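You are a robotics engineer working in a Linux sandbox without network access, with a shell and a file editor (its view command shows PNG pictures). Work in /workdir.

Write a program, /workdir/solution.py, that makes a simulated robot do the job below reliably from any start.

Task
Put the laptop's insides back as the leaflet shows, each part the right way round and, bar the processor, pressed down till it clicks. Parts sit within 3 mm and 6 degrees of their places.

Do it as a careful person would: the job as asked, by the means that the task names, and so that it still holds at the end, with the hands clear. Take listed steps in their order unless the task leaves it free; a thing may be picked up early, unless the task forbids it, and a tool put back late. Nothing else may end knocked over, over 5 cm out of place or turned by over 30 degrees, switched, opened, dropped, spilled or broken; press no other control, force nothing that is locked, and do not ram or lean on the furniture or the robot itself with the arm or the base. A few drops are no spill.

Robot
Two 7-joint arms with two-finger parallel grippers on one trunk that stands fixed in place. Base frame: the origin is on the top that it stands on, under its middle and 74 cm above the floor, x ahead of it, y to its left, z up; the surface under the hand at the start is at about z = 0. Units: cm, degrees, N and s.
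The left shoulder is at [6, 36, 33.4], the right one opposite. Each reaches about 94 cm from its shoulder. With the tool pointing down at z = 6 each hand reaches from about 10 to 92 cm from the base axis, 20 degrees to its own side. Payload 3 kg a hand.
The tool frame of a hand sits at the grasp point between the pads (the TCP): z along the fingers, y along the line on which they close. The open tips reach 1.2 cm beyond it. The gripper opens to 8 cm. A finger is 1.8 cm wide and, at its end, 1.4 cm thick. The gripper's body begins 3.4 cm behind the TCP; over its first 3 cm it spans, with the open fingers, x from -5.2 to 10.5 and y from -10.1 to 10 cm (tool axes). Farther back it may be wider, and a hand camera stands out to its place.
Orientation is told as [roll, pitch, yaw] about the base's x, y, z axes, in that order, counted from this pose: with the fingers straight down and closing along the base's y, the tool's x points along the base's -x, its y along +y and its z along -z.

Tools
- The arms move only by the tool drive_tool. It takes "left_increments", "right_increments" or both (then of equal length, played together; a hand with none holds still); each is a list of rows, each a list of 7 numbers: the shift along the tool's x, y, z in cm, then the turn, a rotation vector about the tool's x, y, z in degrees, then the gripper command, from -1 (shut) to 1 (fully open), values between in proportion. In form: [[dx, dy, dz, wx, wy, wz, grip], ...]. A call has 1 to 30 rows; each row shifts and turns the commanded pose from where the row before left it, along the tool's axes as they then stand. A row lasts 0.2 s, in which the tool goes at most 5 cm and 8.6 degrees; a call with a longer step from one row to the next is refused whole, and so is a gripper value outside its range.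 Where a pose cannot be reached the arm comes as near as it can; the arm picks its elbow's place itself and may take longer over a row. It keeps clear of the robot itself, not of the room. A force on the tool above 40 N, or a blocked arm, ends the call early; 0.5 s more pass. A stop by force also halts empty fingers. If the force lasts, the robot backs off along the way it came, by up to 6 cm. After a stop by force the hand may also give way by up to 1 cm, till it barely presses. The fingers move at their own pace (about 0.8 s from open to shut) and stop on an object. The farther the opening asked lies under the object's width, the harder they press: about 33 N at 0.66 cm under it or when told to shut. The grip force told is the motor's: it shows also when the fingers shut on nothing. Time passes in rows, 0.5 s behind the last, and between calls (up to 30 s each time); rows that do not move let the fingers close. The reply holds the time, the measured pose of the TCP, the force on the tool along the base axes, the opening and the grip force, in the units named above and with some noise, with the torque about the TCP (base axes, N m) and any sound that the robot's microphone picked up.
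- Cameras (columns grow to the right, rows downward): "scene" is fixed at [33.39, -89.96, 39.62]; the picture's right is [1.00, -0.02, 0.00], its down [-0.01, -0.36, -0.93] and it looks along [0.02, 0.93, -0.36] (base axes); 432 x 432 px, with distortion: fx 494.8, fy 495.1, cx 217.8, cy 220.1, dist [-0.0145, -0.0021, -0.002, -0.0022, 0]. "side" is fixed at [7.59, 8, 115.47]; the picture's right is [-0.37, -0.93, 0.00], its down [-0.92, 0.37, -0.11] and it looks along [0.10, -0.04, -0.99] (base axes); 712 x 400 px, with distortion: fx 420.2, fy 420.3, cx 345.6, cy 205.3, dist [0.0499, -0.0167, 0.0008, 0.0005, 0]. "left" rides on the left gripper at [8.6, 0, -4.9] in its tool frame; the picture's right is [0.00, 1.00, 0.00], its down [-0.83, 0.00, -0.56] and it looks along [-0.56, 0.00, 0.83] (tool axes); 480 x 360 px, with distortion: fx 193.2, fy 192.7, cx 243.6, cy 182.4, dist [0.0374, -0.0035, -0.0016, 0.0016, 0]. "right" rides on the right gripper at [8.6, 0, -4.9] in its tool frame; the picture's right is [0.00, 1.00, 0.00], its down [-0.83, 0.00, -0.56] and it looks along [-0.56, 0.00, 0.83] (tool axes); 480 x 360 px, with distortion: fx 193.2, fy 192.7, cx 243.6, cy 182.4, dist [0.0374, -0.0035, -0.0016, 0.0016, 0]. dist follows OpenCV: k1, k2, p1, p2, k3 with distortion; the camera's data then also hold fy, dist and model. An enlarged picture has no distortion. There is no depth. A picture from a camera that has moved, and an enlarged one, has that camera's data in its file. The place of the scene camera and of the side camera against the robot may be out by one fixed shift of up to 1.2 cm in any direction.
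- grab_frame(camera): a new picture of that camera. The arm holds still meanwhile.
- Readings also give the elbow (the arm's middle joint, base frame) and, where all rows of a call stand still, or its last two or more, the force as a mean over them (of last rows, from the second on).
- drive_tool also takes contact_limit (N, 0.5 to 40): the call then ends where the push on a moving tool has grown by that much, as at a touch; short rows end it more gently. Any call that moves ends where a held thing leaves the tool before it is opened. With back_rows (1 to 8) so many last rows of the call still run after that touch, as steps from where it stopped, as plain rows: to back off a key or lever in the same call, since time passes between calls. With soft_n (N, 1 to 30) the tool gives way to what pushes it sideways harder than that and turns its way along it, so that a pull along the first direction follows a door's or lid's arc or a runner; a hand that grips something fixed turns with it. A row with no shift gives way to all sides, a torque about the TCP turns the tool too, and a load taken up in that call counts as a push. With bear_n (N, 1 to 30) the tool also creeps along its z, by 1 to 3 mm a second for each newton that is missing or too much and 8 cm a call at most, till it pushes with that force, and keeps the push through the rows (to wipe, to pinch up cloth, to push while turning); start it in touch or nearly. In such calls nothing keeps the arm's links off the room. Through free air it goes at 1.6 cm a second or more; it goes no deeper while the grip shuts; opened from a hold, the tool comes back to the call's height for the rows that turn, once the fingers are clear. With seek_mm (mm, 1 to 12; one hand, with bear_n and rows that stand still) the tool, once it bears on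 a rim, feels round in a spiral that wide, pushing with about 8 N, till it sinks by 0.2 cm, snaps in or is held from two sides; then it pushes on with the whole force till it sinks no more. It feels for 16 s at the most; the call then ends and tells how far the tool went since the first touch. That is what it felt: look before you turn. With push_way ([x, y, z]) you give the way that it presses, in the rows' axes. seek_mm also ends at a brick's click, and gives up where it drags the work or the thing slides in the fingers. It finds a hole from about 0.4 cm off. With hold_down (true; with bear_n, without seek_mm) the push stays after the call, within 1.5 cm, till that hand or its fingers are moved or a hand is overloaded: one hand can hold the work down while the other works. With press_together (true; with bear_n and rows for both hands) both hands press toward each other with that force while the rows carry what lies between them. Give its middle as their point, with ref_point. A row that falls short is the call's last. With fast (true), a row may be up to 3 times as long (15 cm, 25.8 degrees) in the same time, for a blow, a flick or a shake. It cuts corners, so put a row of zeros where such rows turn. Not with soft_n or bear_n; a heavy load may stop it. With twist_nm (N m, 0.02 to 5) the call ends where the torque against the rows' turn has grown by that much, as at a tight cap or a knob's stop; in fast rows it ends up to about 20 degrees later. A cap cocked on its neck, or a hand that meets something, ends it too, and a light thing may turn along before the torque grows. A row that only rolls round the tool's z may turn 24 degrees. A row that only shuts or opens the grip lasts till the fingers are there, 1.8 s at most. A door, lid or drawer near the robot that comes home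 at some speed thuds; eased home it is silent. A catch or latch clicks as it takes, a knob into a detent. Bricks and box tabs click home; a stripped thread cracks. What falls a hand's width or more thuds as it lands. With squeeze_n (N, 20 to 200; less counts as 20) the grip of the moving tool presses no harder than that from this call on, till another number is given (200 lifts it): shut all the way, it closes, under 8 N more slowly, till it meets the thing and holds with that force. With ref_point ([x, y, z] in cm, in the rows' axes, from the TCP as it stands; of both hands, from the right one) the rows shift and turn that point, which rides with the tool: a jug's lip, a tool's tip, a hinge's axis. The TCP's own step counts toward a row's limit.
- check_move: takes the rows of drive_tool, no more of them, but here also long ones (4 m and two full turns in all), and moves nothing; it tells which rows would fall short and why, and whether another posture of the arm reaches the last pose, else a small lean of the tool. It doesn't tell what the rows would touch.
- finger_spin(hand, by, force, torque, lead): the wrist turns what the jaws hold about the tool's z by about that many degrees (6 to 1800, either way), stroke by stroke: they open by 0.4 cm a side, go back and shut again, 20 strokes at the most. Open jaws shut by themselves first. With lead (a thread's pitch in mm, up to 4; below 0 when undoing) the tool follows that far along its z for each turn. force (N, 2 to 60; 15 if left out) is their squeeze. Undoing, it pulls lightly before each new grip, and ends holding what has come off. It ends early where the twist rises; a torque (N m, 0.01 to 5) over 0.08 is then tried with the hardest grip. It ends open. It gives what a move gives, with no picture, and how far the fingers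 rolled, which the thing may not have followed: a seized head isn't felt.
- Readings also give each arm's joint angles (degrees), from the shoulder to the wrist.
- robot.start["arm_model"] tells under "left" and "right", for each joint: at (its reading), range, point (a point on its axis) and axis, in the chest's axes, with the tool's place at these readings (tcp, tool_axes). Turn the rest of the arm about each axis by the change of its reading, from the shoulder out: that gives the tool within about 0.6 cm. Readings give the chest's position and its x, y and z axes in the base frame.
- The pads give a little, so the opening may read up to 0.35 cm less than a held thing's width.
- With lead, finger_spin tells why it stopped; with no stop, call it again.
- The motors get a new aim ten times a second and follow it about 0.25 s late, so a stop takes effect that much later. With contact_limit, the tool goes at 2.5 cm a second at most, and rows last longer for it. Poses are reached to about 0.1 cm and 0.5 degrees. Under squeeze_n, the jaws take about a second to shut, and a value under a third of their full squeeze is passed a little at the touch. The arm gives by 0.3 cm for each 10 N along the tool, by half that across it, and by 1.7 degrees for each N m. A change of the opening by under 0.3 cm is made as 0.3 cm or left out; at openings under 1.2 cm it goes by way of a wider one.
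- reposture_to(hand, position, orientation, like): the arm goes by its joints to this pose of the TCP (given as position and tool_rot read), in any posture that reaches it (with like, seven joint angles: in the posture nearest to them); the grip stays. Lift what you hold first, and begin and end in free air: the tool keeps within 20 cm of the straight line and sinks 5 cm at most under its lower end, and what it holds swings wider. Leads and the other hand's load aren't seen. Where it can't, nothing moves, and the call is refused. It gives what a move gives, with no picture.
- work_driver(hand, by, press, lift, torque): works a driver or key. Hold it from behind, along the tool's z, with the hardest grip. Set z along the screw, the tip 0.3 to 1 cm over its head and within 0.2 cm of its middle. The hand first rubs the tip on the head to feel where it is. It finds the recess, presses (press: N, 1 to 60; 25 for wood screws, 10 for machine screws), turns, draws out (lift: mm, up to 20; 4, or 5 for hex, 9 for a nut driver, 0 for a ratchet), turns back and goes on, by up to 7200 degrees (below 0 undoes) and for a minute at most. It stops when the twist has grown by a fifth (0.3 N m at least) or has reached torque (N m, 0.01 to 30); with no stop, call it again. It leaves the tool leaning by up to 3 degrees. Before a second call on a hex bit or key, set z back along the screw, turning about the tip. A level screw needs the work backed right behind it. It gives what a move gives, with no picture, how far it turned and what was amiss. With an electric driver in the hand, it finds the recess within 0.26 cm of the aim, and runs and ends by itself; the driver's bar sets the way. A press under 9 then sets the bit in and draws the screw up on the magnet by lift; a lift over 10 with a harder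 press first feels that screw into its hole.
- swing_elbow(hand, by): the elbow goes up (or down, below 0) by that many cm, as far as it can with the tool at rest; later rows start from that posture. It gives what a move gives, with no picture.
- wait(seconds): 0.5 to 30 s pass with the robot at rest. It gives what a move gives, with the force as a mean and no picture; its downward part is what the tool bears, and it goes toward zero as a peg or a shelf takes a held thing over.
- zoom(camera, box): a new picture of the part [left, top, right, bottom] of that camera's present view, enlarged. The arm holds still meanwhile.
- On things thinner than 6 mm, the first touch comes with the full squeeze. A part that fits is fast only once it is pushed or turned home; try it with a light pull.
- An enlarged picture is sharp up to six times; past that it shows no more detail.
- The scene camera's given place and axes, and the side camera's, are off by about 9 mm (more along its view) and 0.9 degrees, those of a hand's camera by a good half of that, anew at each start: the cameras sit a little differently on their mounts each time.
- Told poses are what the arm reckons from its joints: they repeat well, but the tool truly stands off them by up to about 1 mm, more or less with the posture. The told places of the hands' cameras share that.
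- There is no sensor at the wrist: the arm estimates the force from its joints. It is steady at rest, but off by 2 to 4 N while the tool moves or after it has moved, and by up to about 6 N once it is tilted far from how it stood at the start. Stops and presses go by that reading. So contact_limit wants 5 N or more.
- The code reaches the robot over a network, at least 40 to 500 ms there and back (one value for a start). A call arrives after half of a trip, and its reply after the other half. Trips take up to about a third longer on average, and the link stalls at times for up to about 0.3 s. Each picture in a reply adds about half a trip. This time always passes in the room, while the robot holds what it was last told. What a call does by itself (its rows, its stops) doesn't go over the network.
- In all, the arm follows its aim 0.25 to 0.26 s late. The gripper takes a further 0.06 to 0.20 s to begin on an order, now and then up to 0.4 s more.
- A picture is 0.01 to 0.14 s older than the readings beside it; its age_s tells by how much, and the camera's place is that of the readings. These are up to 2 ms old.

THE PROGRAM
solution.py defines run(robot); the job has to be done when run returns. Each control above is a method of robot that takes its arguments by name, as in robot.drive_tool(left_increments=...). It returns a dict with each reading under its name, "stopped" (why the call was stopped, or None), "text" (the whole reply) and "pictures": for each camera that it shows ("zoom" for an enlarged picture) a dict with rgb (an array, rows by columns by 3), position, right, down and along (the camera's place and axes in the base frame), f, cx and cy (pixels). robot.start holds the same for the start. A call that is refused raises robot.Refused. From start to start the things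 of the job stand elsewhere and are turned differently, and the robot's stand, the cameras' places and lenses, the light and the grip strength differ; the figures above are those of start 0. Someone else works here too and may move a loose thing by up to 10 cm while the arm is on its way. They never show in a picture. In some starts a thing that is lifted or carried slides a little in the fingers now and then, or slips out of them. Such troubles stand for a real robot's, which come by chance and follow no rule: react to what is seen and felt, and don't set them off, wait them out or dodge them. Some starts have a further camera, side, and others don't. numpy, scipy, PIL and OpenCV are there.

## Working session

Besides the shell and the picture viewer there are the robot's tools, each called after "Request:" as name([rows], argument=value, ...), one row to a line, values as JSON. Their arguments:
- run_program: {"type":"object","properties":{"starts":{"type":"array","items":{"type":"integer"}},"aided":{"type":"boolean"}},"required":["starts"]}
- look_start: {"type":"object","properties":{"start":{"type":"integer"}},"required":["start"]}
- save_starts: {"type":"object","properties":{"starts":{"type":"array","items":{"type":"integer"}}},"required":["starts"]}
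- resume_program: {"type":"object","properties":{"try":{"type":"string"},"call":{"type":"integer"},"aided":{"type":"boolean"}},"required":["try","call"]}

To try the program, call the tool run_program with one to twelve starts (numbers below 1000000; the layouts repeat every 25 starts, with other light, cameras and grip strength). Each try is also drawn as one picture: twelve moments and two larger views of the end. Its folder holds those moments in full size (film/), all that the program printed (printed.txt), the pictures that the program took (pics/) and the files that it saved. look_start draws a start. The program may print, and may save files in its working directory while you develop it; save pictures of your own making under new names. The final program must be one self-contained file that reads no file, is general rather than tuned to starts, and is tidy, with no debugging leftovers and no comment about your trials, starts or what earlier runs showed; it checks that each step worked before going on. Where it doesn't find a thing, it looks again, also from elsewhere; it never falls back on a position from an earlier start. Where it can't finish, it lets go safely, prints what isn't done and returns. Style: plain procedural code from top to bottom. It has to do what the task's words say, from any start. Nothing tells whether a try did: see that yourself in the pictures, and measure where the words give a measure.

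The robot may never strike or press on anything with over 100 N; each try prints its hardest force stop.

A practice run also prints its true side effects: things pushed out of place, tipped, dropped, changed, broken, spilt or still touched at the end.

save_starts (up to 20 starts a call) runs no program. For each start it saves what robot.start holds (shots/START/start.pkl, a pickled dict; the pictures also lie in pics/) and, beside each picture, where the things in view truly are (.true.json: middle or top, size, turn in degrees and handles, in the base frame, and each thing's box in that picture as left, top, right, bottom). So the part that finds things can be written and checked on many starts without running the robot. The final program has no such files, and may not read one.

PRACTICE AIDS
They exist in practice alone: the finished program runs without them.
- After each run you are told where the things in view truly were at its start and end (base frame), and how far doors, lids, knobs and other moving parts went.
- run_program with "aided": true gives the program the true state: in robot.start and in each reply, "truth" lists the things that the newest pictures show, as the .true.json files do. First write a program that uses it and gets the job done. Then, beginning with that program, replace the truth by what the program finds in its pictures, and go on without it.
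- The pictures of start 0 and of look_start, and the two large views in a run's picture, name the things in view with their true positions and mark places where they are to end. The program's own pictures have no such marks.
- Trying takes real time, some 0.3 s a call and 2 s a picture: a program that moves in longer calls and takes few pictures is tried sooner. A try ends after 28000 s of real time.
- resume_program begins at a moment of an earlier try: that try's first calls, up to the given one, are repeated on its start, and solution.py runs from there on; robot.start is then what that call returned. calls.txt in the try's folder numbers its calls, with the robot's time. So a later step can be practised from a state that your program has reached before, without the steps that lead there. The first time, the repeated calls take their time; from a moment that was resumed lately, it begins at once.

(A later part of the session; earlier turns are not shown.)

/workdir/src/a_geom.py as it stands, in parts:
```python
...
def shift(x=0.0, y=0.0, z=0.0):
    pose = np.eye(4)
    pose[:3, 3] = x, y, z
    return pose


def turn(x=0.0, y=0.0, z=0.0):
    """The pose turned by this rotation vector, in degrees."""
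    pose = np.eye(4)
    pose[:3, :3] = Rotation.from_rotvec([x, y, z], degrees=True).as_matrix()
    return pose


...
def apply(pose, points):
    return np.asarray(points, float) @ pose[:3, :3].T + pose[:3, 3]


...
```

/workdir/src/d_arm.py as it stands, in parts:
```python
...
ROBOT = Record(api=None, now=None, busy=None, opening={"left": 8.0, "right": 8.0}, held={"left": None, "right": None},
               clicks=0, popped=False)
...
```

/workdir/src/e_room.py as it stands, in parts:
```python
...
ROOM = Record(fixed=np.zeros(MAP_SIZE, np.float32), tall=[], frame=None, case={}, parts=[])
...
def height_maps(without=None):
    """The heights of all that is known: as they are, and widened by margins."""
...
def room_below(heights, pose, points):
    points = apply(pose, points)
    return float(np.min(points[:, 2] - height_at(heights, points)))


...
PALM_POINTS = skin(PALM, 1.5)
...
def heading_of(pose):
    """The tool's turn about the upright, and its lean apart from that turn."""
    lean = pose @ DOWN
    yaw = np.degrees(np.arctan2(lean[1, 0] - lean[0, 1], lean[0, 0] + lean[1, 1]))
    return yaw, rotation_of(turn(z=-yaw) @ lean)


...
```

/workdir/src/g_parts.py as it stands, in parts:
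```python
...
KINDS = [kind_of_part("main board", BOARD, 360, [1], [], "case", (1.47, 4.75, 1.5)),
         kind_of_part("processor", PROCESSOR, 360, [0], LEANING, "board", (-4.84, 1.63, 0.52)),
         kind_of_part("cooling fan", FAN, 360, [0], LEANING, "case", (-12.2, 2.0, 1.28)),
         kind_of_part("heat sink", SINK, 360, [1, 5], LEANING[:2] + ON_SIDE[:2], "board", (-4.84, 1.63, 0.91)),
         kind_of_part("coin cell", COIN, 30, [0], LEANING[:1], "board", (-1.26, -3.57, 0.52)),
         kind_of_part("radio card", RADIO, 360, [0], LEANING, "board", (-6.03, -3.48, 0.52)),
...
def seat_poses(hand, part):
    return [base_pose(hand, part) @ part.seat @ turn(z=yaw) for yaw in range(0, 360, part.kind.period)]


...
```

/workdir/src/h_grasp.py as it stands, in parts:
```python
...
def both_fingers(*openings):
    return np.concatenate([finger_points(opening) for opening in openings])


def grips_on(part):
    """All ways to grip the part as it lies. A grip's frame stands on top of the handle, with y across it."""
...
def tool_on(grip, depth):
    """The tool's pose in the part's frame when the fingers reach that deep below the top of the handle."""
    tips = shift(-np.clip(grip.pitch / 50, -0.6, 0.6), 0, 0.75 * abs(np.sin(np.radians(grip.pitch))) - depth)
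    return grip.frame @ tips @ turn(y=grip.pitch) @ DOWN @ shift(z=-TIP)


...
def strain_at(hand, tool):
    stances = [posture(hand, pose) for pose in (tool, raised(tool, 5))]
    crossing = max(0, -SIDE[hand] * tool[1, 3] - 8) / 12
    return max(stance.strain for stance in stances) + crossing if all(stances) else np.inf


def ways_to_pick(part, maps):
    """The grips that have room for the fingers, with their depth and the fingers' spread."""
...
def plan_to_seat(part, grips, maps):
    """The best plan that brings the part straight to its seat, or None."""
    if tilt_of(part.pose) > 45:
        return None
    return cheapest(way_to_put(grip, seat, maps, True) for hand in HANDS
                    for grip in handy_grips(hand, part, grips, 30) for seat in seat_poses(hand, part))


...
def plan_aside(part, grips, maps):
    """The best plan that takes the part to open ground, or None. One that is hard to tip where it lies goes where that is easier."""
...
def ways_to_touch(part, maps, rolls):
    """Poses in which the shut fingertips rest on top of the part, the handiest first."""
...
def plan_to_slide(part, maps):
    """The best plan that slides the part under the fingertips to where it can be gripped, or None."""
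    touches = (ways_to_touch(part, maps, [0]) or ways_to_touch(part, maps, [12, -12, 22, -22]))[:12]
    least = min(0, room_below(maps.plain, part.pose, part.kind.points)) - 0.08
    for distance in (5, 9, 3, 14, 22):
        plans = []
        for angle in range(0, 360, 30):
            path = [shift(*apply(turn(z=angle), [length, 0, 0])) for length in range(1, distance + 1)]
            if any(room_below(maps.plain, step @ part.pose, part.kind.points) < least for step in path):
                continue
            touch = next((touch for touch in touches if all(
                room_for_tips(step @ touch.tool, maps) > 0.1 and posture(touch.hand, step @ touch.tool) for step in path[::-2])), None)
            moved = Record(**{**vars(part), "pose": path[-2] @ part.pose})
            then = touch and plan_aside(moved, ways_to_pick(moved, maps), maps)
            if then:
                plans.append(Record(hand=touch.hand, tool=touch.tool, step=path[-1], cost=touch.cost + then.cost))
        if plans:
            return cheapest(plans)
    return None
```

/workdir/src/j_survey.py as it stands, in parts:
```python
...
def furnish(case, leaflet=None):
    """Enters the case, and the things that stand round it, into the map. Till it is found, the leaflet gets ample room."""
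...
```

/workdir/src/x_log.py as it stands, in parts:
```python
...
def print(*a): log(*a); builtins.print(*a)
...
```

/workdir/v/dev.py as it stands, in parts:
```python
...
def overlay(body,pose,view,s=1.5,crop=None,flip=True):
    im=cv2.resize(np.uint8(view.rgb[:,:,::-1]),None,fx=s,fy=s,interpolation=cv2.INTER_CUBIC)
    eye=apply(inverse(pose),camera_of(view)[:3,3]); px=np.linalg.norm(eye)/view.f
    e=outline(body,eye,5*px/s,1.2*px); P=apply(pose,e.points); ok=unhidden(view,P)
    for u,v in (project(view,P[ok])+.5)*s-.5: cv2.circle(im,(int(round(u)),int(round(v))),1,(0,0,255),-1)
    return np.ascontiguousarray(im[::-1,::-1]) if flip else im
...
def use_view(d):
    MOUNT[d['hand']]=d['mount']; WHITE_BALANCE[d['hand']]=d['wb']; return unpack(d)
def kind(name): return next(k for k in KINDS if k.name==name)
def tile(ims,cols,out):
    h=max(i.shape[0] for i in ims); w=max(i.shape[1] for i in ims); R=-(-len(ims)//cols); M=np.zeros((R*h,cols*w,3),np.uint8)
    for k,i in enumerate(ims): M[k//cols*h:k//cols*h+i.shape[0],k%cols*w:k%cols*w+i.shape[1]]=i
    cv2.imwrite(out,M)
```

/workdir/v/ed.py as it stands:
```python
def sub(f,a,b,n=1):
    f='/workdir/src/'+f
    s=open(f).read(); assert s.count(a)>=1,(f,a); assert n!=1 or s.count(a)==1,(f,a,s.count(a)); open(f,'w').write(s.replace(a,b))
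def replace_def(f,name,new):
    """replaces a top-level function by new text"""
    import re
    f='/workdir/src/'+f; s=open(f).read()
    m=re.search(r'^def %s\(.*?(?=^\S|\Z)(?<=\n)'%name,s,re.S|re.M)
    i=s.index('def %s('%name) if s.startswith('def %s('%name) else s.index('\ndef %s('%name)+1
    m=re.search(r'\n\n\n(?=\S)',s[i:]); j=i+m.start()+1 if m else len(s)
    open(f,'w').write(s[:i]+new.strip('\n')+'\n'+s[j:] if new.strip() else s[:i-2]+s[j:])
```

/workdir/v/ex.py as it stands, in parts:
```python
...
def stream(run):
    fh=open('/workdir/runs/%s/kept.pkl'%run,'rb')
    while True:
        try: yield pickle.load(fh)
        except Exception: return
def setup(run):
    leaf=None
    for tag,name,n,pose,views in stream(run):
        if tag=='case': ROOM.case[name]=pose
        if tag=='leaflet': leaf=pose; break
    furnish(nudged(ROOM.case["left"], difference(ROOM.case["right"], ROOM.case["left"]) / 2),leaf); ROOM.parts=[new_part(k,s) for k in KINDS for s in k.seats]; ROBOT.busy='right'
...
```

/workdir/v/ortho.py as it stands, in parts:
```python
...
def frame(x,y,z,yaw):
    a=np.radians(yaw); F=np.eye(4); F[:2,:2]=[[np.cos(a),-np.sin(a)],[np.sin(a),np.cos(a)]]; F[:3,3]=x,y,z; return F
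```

```bash
cd /workdir; grep -c "heard: pop" runs/040_*/log.txt; tail -32 runs/040_start503/log.txt | cut -c1-160; echo; grep -n "MAIN BOARD" runs/040_start508/log.txt; awk '/MAIN BOARD/{f=1} {a[NR]=$0} f&&!p{for(i=NR-14;i<NR;i++)print a[i]; p=1} f{print}' runs/040_start508/log.txt | cut -c1-170 | grep -v "^      [a-oq-z]\|^      po" | head -90
```

```text
runs/040_start500/log.txt:0
runs/040_start501/log.txt:0
runs/040_start502/log.txt:0
runs/040_start503/log.txt:0
runs/040_start504/log.txt:0
runs/040_start505/log.txt:0
runs/040_start506/log.txt:0
runs/040_start507/log.txt:0
runs/040_start508/log.txt:0
runs/040_start509/log.txt:0
HARD DRIVE [1398 2589s]
  examine [1404 2595s] hard drive left True [20.42 -6.88  0.81] yaw -59 tilt 7 ev 0.69 
  plan [1404 2595s] hard drive left SEAT w 5.40 [0.  0.  0.8] pitch 0 depth 0.61 drop 0.00 spread 0.9 cost 0.4
   hold [1413 2610s] w 5.31 [-0.02  0.01 -0.03] [ 0.22 -0.14 -0.03] 0.69
   hold [1416 2613s] w 5.31 [-0.04 -0.01 -0.1 ] [ 0.18 -0.12  0.29] 0.67
   seat [ 0.05 -0.   -0.    0.   -0.    0.04]
   release [1421 2621s] [-0.   -0.06  0.23  0.   -0.24 -0.14] [-0.6, -1.0, 0.9]
  examine [1429 2630s] hard drive left True [30.15 -7.83  1.85] yaw -90 tilt 0 ev 0.59 [ 0.04  0.04  0.16 -0.07  0.41  0.08]
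   touch [1429 2630s] left [30.11 -7.87  3.34] yaw -90 tilt 0
   touched [1433 2638s] [ 0.03 -0.01  0.21] [0.3, 0.4, 1.3]
   bear [1434 2640s] 12 [ 0.03 -0.05 -0.03] [-1.0, 3.0, 12.5]
   bear [1435 2642s] 20 [-0.01  0.   -0.01] [0.2, 3.0, 19.6]
     HEARD [1436 2644s] drive_tool heard: snap
   bear [1436 2644s] 30 [ 0.    0.05 -0.06] [-0.3, -0.2, 26.8]
inspect main board True [-0.01 -0.01 -0.02 -0.04 -0.17 -0.17]
inspect processor True [ 0.  0.  0.  0.  0. -0.]
inspect cooling fan True [ 0.03  0.12  0.09  0.59 -0.31  0.13]
inspect heat sink True [-0.02  0.04  0.09 -0.93  0.02 -0.18]
inspect coin cell True [-0.02 -0.02  0.02  0.32 -0.08 -0.02]
inspect radio card True [ 0.01  0.05 -0.1   0.71  0.04 -0.34]
inspect memory stick True [-0.05 -0.05 -0.04  0.17 -0.54 -0.02]
inspect memory stick True [-0.05 -0.04 -0.04  0.18  0.   -0.06]
inspect lid hinge True [ 0.02  0.11  0.13 -0.03  0.14 -0.2 ]
inspect lid hinge True [ 0.03 -0.04  0.05 -0.02 -0.13 -0.13]
inspect port board True [-0.01 -0.04  0.05  0.02 -0.08 -0.04]
inspect power jack True [ 0.01 -0.04  0.04  0.07  0.1   0.21]
inspect speaker True [ 0.03  0.09  0.03 -1.   -0.17 -0.  ]
inspect speaker True [-0.02 -0.02  0.06  0.36 -0.38 -0.11]
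inspect flat battery True [ 0.01  0.04  0.05 -0.63  0.39 -0.05]
inspect hard drive True [ 0.01  0.09 -0.01  0.15 -0.64 -0.02]
All parts are in place.
end [1453 2672s] cpu 103

159:MAIN BOARD [1565 2940s]
  sunken [1518 2884s] 3 [ 6.26 12.8 ] yaw 144
  stroke [1518 2884s] left step [-0.   0.5] tip [ 6.16 12.14  1.24] yaw -0 pitch -8 cost 1.3
   touch [1518 2884s] left [48.38 -7.23  2.47] yaw -0 tilt 8
   touched [1522 2890s] [-0.04 -0.02  0.05] [-1.2, 1.4, 0.3]
     STOPPED [1531 2904s] drive_tool stopped in row 10 (left hand): the force on the tool passed its limit at 40 N (the readings are from after the stop); the commanded p
     [ 6.18 11.93  2.49][-4 -4  8] [ 6.19 11.94  2.48][-4 -5 14] [ 6.18 11.93  2.48][-3 -2 20] [ 6.19 11.95  2.47][ -4 -11  25] [ 6.2  11.96  2.47][ -5 -16  28] [ 6.2  11
   stroked [1532 2905s] [-0.    0.14]
  sunken [1541 2913s] 3 [ 6.66 13.44] yaw 138
  stroke [1541 2913s] left step [-0.   0.5] tip [ 6.76 12.18  1.24] yaw -0 pitch -8 cost 1.7
   touch [1541 2913s] left [48.42 -7.83  2.47] yaw -0 tilt 8
   touched [1545 2919s] [ 0.   -0.03  0.16] [-3.4, 0.6, 0.4]
     [ 6.84 11.97  2.6 ][-2 -2  8] [ 6.87 12.    2.58][-4 -5 16] [ 6.89 11.99  2.57][-2 -3 20] [ 6.91 12.03  2.56][-3 -8 24] [ 6.91 12.16  2.55][  0 -10  23] [ 6.9  12.34
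   stroked [1556 2931s] [-0.   0.5]
  sunken [1565 2940s] 3 [ 6.46 13.69] yaw 138
MAIN BOARD [1565 2940s]
  examine [1571 2944s] main board left True [55.43 32.32  1.31] yaw 122 tilt 3 ev 0.53 
  plan [1571 2944s] main board left SEAT w 2.97 [-0.44  1.23  1.31] pitch 12 depth 1.01 drop 0.00 spread 0.9 cost 0.6
   hold [1580 2958s] w 2.95 [-0.05 -0.03 -0.01] [-0.09  0.67 -0.24] 0.42
   hold [1583 2965s] w 2.95 [ 0.03 -0.01 -0.01] [-0.13 -0.36  0.07] 0.42
   seat [ 0.01  0.01 -0.    0.01 -0.   -0.06]
   release [1588 2971s] [ 0.01 -0.06  0.12 -0.06  0.    0.03] [-3.3, 0.7, 1.0]
  examine [1596 2977s] main board left True [41.19 -2.51  2.41] yaw -90 tilt 0 ev 0.55 [ 0.06  0.02  0.03  0.09 -0.27 -0.13]
   touch [1596 2977s] left [42.36 -2.09  4.06] yaw -90 tilt 0
   touched [1600 2984s] [ 0.05 -0.03  0.16] [-2.1, 1.0, -0.4]
     HEARD [1601 2986s] drive_tool heard: snap
   bear [1601 2986s] 12 [-0.03 -0.01 -0.1 ] [-3.5, 3.3, 11.4]
PROCESSOR [1602 2987s]
  examine [1608 2991s] processor left True [50.12 -7.61  0.7 ] yaw 138 tilt 13 ev 0.70 
  slideplan [1608 2991s] processor None
   TROUBLE [1608 2991s] there is no way to grip the processor
  examine [1614 3002s] processor left True [50.16 -7.53  0.7 ] yaw 138 tilt 13 ev 0.64 
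  slideplan [1614 3002s] processor None
   TROUBLE [1614 3002s] there is no way to grip the processor
  examine [1621 3016s] processor left True [50.13 -7.54  0.65] yaw 138 tilt 13 ev 0.61 
  slideplan [1621 3016s] processor None
   TROUBLE [1621 3016s] there is no way to grip the processor
  examine [1627 3024s] processor left True [50.13 -7.6   0.68] yaw 138 tilt 14 ev 0.53 
  slideplan [1627 3024s] processor None
   TROUBLE [1627 3024s] there is no way to grip the processor
   recognise [1633 3035s] 2 views cpu 2 None
  examine [1633 3035s] processor left True [50.15 -7.52  0.71] yaw 138 tilt 14 ev 0.47 
  slideplan [1633 3035s] processor None
   TROUBLE [1633 3035s] there is no way to grip the processor
   recognise [1640 3051s] 2 views cpu 1 None
  examine [1640 3051s] processor left True [50.12 -7.54  0.67] yaw 138 tilt 13 ev 0.46 
  slideplan [1640 3051s] processor None
   TROUBLE [1640 3051s] there is no way to grip the processor
   recognise [1646 3061s] 2 views cpu 1 None
  examine [1652 3065s] processor left True [50.12 -7.59  0.67] yaw 138 tilt 14 ev 0.37 
  slideplan [1652 3065s] processor None
   TROUBLE [1652 3065s] there is no way to grip the processor
   recognise [1658 3083s] 2 views cpu 2 None
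  examine [1664 3091s] processor left False False False 
   recognise [1667 3102s] 1 views cpu 1 
      processor None
   recognise [1723 3153s] 18 views cpu 25 
      processor None 
   recognise [1779 3228s] 18 views cpu 24 
      processor [45.77  4.79  1.81] yaw -0 tilt 7 
   recognise [1785 3260s] 2 views cpu 1 None
  examine [1785 3260s] processor left False False False 
   recognise [1842 3318s] 18 views cpu 24 
      processor None 
   recognise [1898 3389s] 18 views cpu 25 
      processor None 
   TROUBLE [1898 3389s] the processor was not found
Stopped: the processor was not found
Not done: processor, cooling fan, heat sink, coin cell, radio card, memory stick, memory stick, lid hinge, lid hinge, port board, power jack, speaker, speaker, flat batte
end [1900 3417s] cpu 244
```

View /workdir/runs/040_start503/film.png

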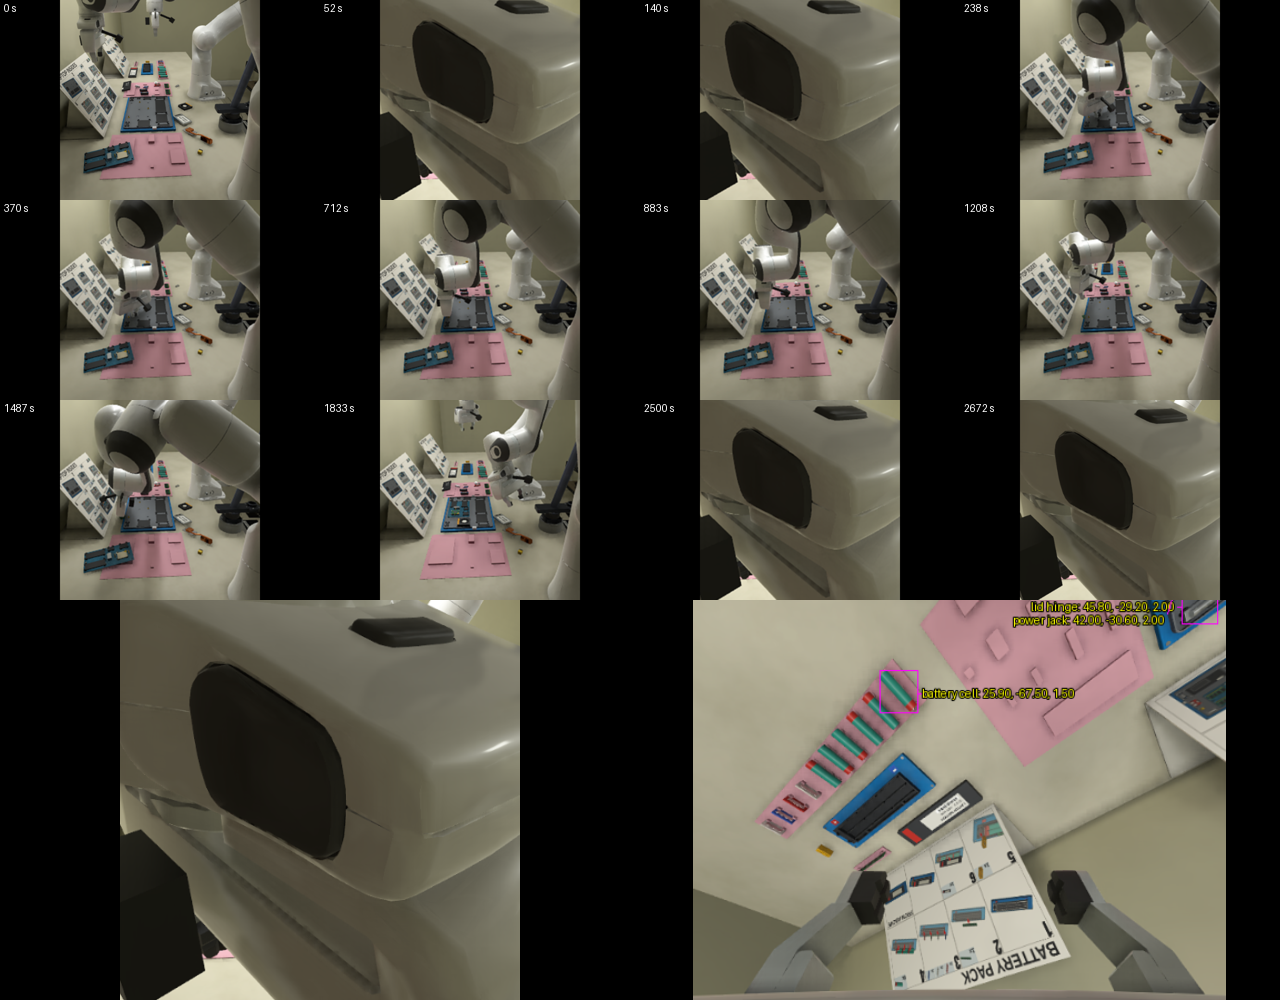

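```bash
cd /workdir && export OMP_NUM_THREADS=1 OPENBLAS_NUM_THREADS=1 && cat > /tmp/h3.py <<'P'
exec(open('/workdir/v/jk.py').read().split("\nif __na"+"me__")[0])
ims=[]
run='040_start503'; setup(run)
for tag,name,n,pose,views in stream(run):
    if tag=='inspect': ims+=[np.ascontiguousarray(d['rgb'][::-1,::-1,::-1]) for d in views[:2]]
run='040_start508'; setup(run); ROBOT.now={}
for tag,name,n,pose,views in stream(run):
    if tag=='examine' and n==1608: P=pose; V=views
    if tag=='leaflet': L=pose
print(L[:3,3],P)
ims+=[overlay(KINDS[1].body,P,use_view(d),1.0) for d in V]; tile(ims,2,'/tmp/a.png')
b=ROOM.parts[0]; b.pose=seat_poses('left',b)[0]; b.seated=True
p=ROOM.parts[1]; p.pose=P
maps=height_maps(p); G=ways_to_pick(p,maps); print(len(G))
for g in G:
    t=p.pose@tool_on(g,g.depth); print('w %.1f'%g.width,g.frame[:3,3],g.pitch,'d %.2f'%g.depth,'cost %.1f'%g.cost,heading_of(t),strain_at('right',t),strain_at('left',t))
T=ways_to_touch(p,maps,[0]); print(len(T))
for t in T[:12]: print(t.hand,heading_of(t.tool),t.cost,t.tool[:3,3])
print(room_below(maps.plain,P,p.kind.points))
P
python3 /tmp/h3.py
```

```text
[54.44 -3.04  0.  ] [[-0.72 -0.65  0.23 50.08]
 [ 0.67 -0.74 -0.02 -7.6 ]
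 [ 0.18  0.14  0.97  0.51]
 [ 0.    0.    0.    1.  ]]
0
286
left (np.float64(-14.999999999999998), array([-0.,  8.,  0.])) 0.21956371664537302 [49.57 -7.46  2.7 ]
right (np.float64(0.0), array([0., 8., 0.])) 0.2373495875109602 [49.55 -7.61  2.7 ]
left (np.float64(14.999999999999998), array([ 0.,  8., -0.])) 0.2386136380510292 [49.57 -7.75  2.7 ]
right (np.float64(14.999999999999998), array([ 0.,  8., -0.])) 0.24286754708702635 [49.57 -7.75  2.7 ]
right (np.float64(-30.00000000000003), array([-0.,  8.,  0.])) 0.2466535776330895 [49.63 -7.32  2.7 ]
right (np.float64(-14.999999999999998), array([-0.,  8.,  0.])) 0.2538892590258106 [49.57 -7.46  2.7 ]
right (np.float64(29.999999999999996), array([-0.,  8., -0.])) 0.27327402260705647 [49.63 -7.89  2.7 ]
left (np.float64(29.999999999999996), array([-0.,  8., -0.])) 0.2785427117531778 [49.63 -7.89  2.7 ]
left (np.float64(0.0), array([0., 8., 0.])) 0.289477291783251 [49.55 -7.61  2.7 ]
left (np.float64(-30.00000000000003), array([-0.,  8.,  0.])) 0.30689480647163175 [49.63 -7.32  2.7 ]
right (np.float64(-149.99999999999997), array([ 0., 20., -0.])) 0.5192965934439561 [50.36 -7.47  2.79]
right (np.float64(29.999999999999996), array([ -0., -20.,   0.])) 0.5192965934439575 [50.36 -7.47  2.79]
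0.03245499559952092
```

View /tmp/a.png

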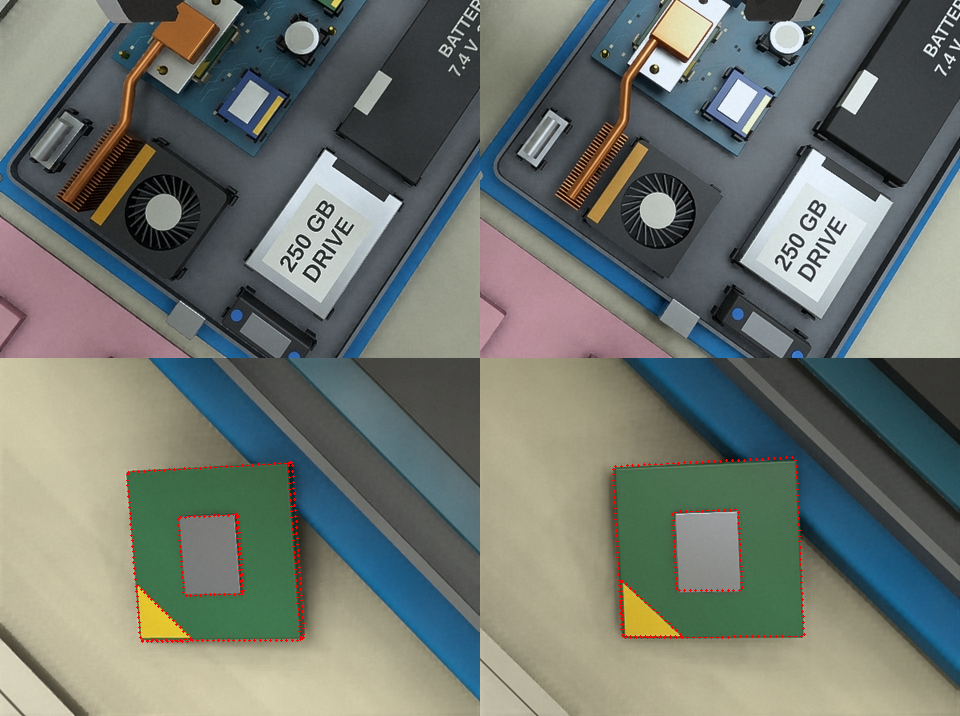

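```bash
cd /workdir && export OMP_NUM_THREADS=1 OPENBLAS_NUM_THREADS=1 && cat > /tmp/h4.py <<'P'
exec(open('/workdir/v/jk.py').read().split("\nif __na"+"me__")[0])
run='040_start508'; setup(run); ROBOT.now={}
for tag,name,n,pose,views in stream(run):
    if tag=='examine' and n==1608: P=pose; V=views
b=ROOM.parts[0]; b.pose=seat_poses('left',b)[0]; b.seated=True
p=ROOM.parts[1]; p.pose=P
maps=height_maps(p)
for g in grips_on(p):
    if abs(g.frame[:2,3]).max()>1.3: continue
    t=P@tool_on(g,0.26); f=both_fingers(g.width+0.1,g.width+0.7)
    a,w,r=room_below(maps.sharp,t,f),room_below(maps.wide,t,PALM_POINTS),room_below(maps.roomy,t,PALM_POINTS)
    if a>-0.12 and r>-0.5: print(g.frame[:2,3],g.pitch,'yaw %.0f'%heading_of(t)[0],'fing %.2f wide %.2f roomy %.2f'%(a,w,r),'%.1f %.1f'%(strain_at('left',t),strain_at('right',t)))
for ang in (90,270,60,300):
    print(ang,[ '%.2f/%d'%(room_below(maps.plain,shift(*apply(turn(z=ang),[l,0,0]))@P,p.kind.points),len(ways_to_pick(Record(**{**vars(p),'pose':shift(*apply(turn(z=ang),[l,0,0]))@P}),maps))) for l in range(1,26,2)])
P
python3 /tmp/h4.py; for r in runs/040_start50[1359] runs/037_start4{01,20,15,19,05} runs/036_start3*; do echo $r; grep -A4 "^PROCESSOR" $r/log.txt | cut -c1-150 | grep -E "examine|plan" | head -3; done
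```

```text
90 ['0.03/0', '0.03/0', '0.03/0', '0.03/0', '0.03/0', '0.03/0', '0.03/0', '0.03/0', '0.03/0', '0.03/0', '0.03/4', '0.03/6', '0.03/18']
270 ['0.03/0', '0.03/0', '0.03/0', '0.03/0', '0.03/1', '0.03/3', '-0.07/20', '-0.13/26', '-0.13/27', '-0.13/28', '-0.13/29', '-0.13/30', '-0.13/49']
60 ['0.03/0', '0.03/0', '-1.16/0', '-2.95/0', '-4.74/0', '-6.53/0', '-8.32/0', '-10.11/0', '-11.90/0', '-13.69/0', '-15.48/0', '-17.26/0', '-19.06/0']
300 ['0.03/0', '0.03/0', '-0.64/0', '-2.22/0', '-3.80/0', '-5.38/0', '-6.97/0', '-8.54/0', '-10.13/0', '-10.96/0', '-8.59/0', '0.03/4', '0.03/9']
runs/040_start501
  examine [1283 2356s] processor left True [50.74 -3.5   0.19] yaw 27 tilt 0 ev 0.73 
  plan [1283 2356s] processor left SEAT w 3.50 [0.5 0.  0.3] pitch 24 depth 0.26 drop 0.00 spread 0.9 cost 2.9
runs/040_start503
  examine [863 1711s] processor right True [ 50.42 -11.01   0.64] yaw 19 tilt 15 ev 0.75 
  plan [863 1711s] processor right SEAT w 3.50 [0.  0.  0.3] pitch -12 depth 0.18 drop 0.00 spread 0.9 cost 2.7
runs/040_start505
  examine [1973 4416s] processor left True [ 50.34 -12.4    0.64] yaw 148 tilt 12 ev 0.75 
  plan [1973 4416s] processor right SEAT w 3.50 [0.5 0.  0.3] pitch 35 depth 0.14 drop 0.00 spread 0.7 cost 6.6
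runs/040_start509
  examine [726 1274s] processor left True [49.81 12.57  1.22] yaw -135 tilt 3 ev 0.74 
  plan [726 1274s] processor left SEAT w 3.50 [-1.2  0.   0.3] pitch 35 depth 0.16 drop 0.16 spread 0.7 cost 5.9
runs/037_start401
  examine [1076 2009s] processor left True [50.66 -3.39  0.19] yaw 16 tilt 0 ev 0.71 
  plan [1076 2009s] processor left SEAT w 3.50 [0.  0.  0.3] pitch 0 depth 0.26 drop 0.00 spread 0.9 cost 0.5
runs/037_start420
  examine [1413 2905s] processor right True [ 49.64 -14.69   0.71] yaw -75 tilt 17 ev 0.73 
  plan [1413 2905s] processor right SEAT w 3.50 [0.  1.2 0.3] pitch -24 depth 0.16 drop 0.10 spread 0.9 cost 4.8
runs/037_start415
  examine [1337 2444s] processor left True [50.27 -2.92  0.75] yaw -148 tilt 15 ev 0.68 
  plan [1337 2444s] processor left SEAT w 3.50 [0.  0.  0.3] pitch 35 depth 0.26 drop 0.00 spread 0.9 cost 3.5
runs/037_start419
  examine [1050 2150s] processor right True [50.25 -1.12  0.66] yaw 48 tilt 13 ev 0.70 
  slideplan [1050 2150s] processor ('left', array([ -0., -14.,   0.]))
runs/037_start405
  examine [1973 4636s] processor left True [ 50.31 -12.71   0.66] yaw 150 tilt 12 ev 0.73 
  plan [1973 4636s] processor right SEAT w 3.50 [0.5 0.  0.3] pitch -24 depth 0.15 drop 0.00 spread 0.9 cost 3.9
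runs/036_start301
runs/036_start303
  examine [851 1659s] processor right True [ 49.71 -11.02   0.73] yaw 17 tilt 16 ev 0.69 
  plan [851 1659s] processor right SEAT w 3.50 [0.  0.  0.3] pitch 0 depth 0.16 drop 0.16 spread 0.7 cost 2.6
runs/036_start305
runs/036_start310
  examine [169 217s] processor left True [17.99 -5.24  0.1 ] yaw 147 tilt 1 ev 0.70 
  plan [169 217s] processor left SEAT w 3.50 [-0.5  0.   0.3] pitch 0 depth 0.15 drop 0.15 spread 0.9 cost 1.9
runs/036_start315
runs/036_start319
runs/036_start320
```

```bash
cd /workdir && export OMP_NUM_THREADS=1 OPENBLAS_NUM_THREADS=1 && python3 - <<'P'
import sys
sys.path.insert(0,'v')
from ed import *
sub('h_grasp.py','''    least = min(0, room_below(maps.plain, part.pose, part.kind.points)) - 0.08
    for distance in (5, 9, 3, 14, 22):
''','''    least = min(0, room_below(maps.plain, part.pose, part.kind.points))
    for bump, distance in product((0.08, 0.3), (5, 9, 3, 12, 15, 19, 23, 28)):
''')
sub('h_grasp.py','part.kind.points) < least for step in path','part.kind.points) < least - bump for step in path')
P
cat > /tmp/h5.py <<'P'
exec(open('/workdir/v/jk.py').read().split("\nif __na"+"me__")[0])
run='040_start508'; setup(run); ROBOT.now={}
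for tag,name,n,pose,views in stream(run):
    if tag=='examine' and n==1608: P=pose; V=views
b=ROOM.parts[0]; b.pose=seat_poses('left',b)[0]; b.seated=True
p=ROOM.parts[1]; fr=ROOM.frame
def test(label):
    maps=height_maps(p); t=time.time(); g=ways_to_pick(p,maps); a=plan_to_seat(p,g,maps) or plan_aside(p,g,maps); s=None if a else plan_to_slide(p,maps)
    print(label,len(g),a and '%.1f'%a.cost,s and (s.hand,s.step[:2,3],'%.1f'%s.cost),'%.0fs'%(time.time()-t),flush=True)
p.pose=P; test('508')
for lx in (-4,0,4):
    furnish(fr,fr@shift(lx,18.2))
    for dy in (0,6,12):
        for mode in ('lean','flat','rim'):
            p.pose=shift(y=dy)@P if mode=='lean' else shift(51.0,P[1,3]+dy,0.02)@turn(z=135) if mode=='flat' else shift(49.85,P[1,3]+dy,0.95)@turn(z=135)
            test('%d %d %s'%(lx,dy,mode))
P
python3 /tmp/h5.py
```

```text
508 0 None ('left', array([ -0., -12.]), '4.9') 5s
-4 0 lean 0 None ('left', array([-0., -9.]), '4.7') 3s
-4 0 flat 0 None ('right', array([-0., -9.]), '2.7') 2s
-4 0 rim 2 6.7 None 0s
-4 6 lean 0 None ('right', array([ -0., -12.]), '8.6') 5s
-4 6 flat 0 None ('right', array([ -0., -12.]), '5.7') 4s
-4 6 rim 3 6.8 None 0s
-4 12 lean 0 None ('right', array([ -0., -19.]), '7.2') 5s
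-4 12 flat 0 None ('right', array([ -0., -19.]), '3.7') 4s
-4 12 rim 3 6.7 None 0s
0 0 lean 0 None ('left', array([ -0., -12.]), '4.7') 4s
0 0 flat 0 None ('right', array([-0., -9.]), '8.9') 2s
0 0 rim 2 6.7 None 0s
0 6 lean 0 None ('right', array([ -0., -19.]), '2.0') 6s
0 6 flat 0 None ('right', array([ -0., -15.]), '8.9') 4s
0 6 rim 3 6.8 None 0s
0 12 lean 0 None ('right', array([ 0., 12.]), '3.1') 4s
0 12 flat 0 None ('right', array([ 0., 12.]), '4.9') 7s
0 12 rim 3 6.7 None 0s
4 0 lean 0 None ('left', array([ -0., -12.]), '4.9') 4s
4 0 flat 0 None ('right', array([ 0., 23.]), '4.8') 7s
4 0 rim 2 6.7 None 0s
4 6 lean 0 None ('right', array([ 0., 12.]), '5.1') 4s
4 6 flat 0 None ('right', array([ 0., 15.]), '4.8') 4s
4 6 rim 3 6.8 None 0s
4 12 lean 0 None ('right', array([0., 9.]), '3.1') 2s
4 12 flat 0 None ('right', array([0., 9.]), '4.8') 2s
4 12 rim 3 6.7 None 0s
```

```bash
cd /workdir && v/build log && rm -rf old/src_1535 && cp -r src old/src_1535; for r in runs/040_*; do [ $r = runs/040_start508 ] && continue; echo $r $(grep -c TROUBLE $r/log.txt); grep -E "TROUBLE|thud" $r/log.txt | grep -v "cannot reach\|has no way" | cut -c1-150 | head -8; done; df -h /workdir | tail -1
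```

```text
runs/040_start500 3
   TROUBLE [461 584s] the left hand did not get to [ 29. -22.   6.]: it fell short
runs/040_start501 3
   TROUBLE [1237 2294s] the main board is no longer where it was
   TROUBLE [1563 2744s] the lid hinge is no longer where it was
   TROUBLE [1867 3199s] the left hand did not get to [21. -4.  2.]: stopped in row 1 (left hand): the force on the tool changed by as much as was aske
runs/040_start502 4
   TROUBLE [541 733s] the right hand did not get to [ 43. -13.   7.]: stopped in row 5 (right hand): the held thing left the tool; the commanded pose 
   TROUBLE [661 889s] the left hand did not get to [38. -3.  6.]: stopped in row 7 (left hand): the held thing left the tool; the commanded pose is no
   TROUBLE [1169 1487s] the right hand did not get to [ 30. -20.   7.]: stopped in row 6 (right hand): the held thing left the tool; the commanded pos
runs/040_start503 0
runs/040_start504 3
runs/040_start505 3
   TROUBLE [2244 4882s] the left hand did not get to [ 25. -29.   2.]: it fell short
   TROUBLE [2260 4918s] the left hand did not get to [ 25. -29.   2.]: it fell short
   TROUBLE [2465 5252s] the left hand did not get to [ 42. -21.   6.]: stopped in row 4 (left hand): the held thing left the tool; the commanded pose 
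runs/040_start506 0
runs/040_start507 11
   TROUBLE [165 210s] the left hand did not get to [42. -7.  3.]: stopped in row 3 (left hand): the held thing left the tool; the commanded pose is no
   TROUBLE [397 555s] the fingers met something on their way round the memory stick
   TROUBLE [743 1054s] the right hand did not get to [ 30. -11.   3.]: stopped in row 1 (right hand): the held thing left the tool; the commanded pose
runs/040_start509 1
   TROUBLE [969 1617s] the left hand did not get to [ 25. -29.   2.]: it fell short
/dev/vda        252G   15G   67G  19% /
```

```bash
cd /workdir && ls && ls runs | tail -15 && wc -l solution.py
```

```text
ex1.py
kin.py
lib0.py
log.txt
old
pics
runs
shots
solution.py
src
start0
v
038_start418
038_start423
039_start418
039_start443
039_start468
040_start500
040_start501
040_start502
040_start503
040_start504
040_start505
040_start506
040_start507
040_start508
040_start509
2262 solution.py
```

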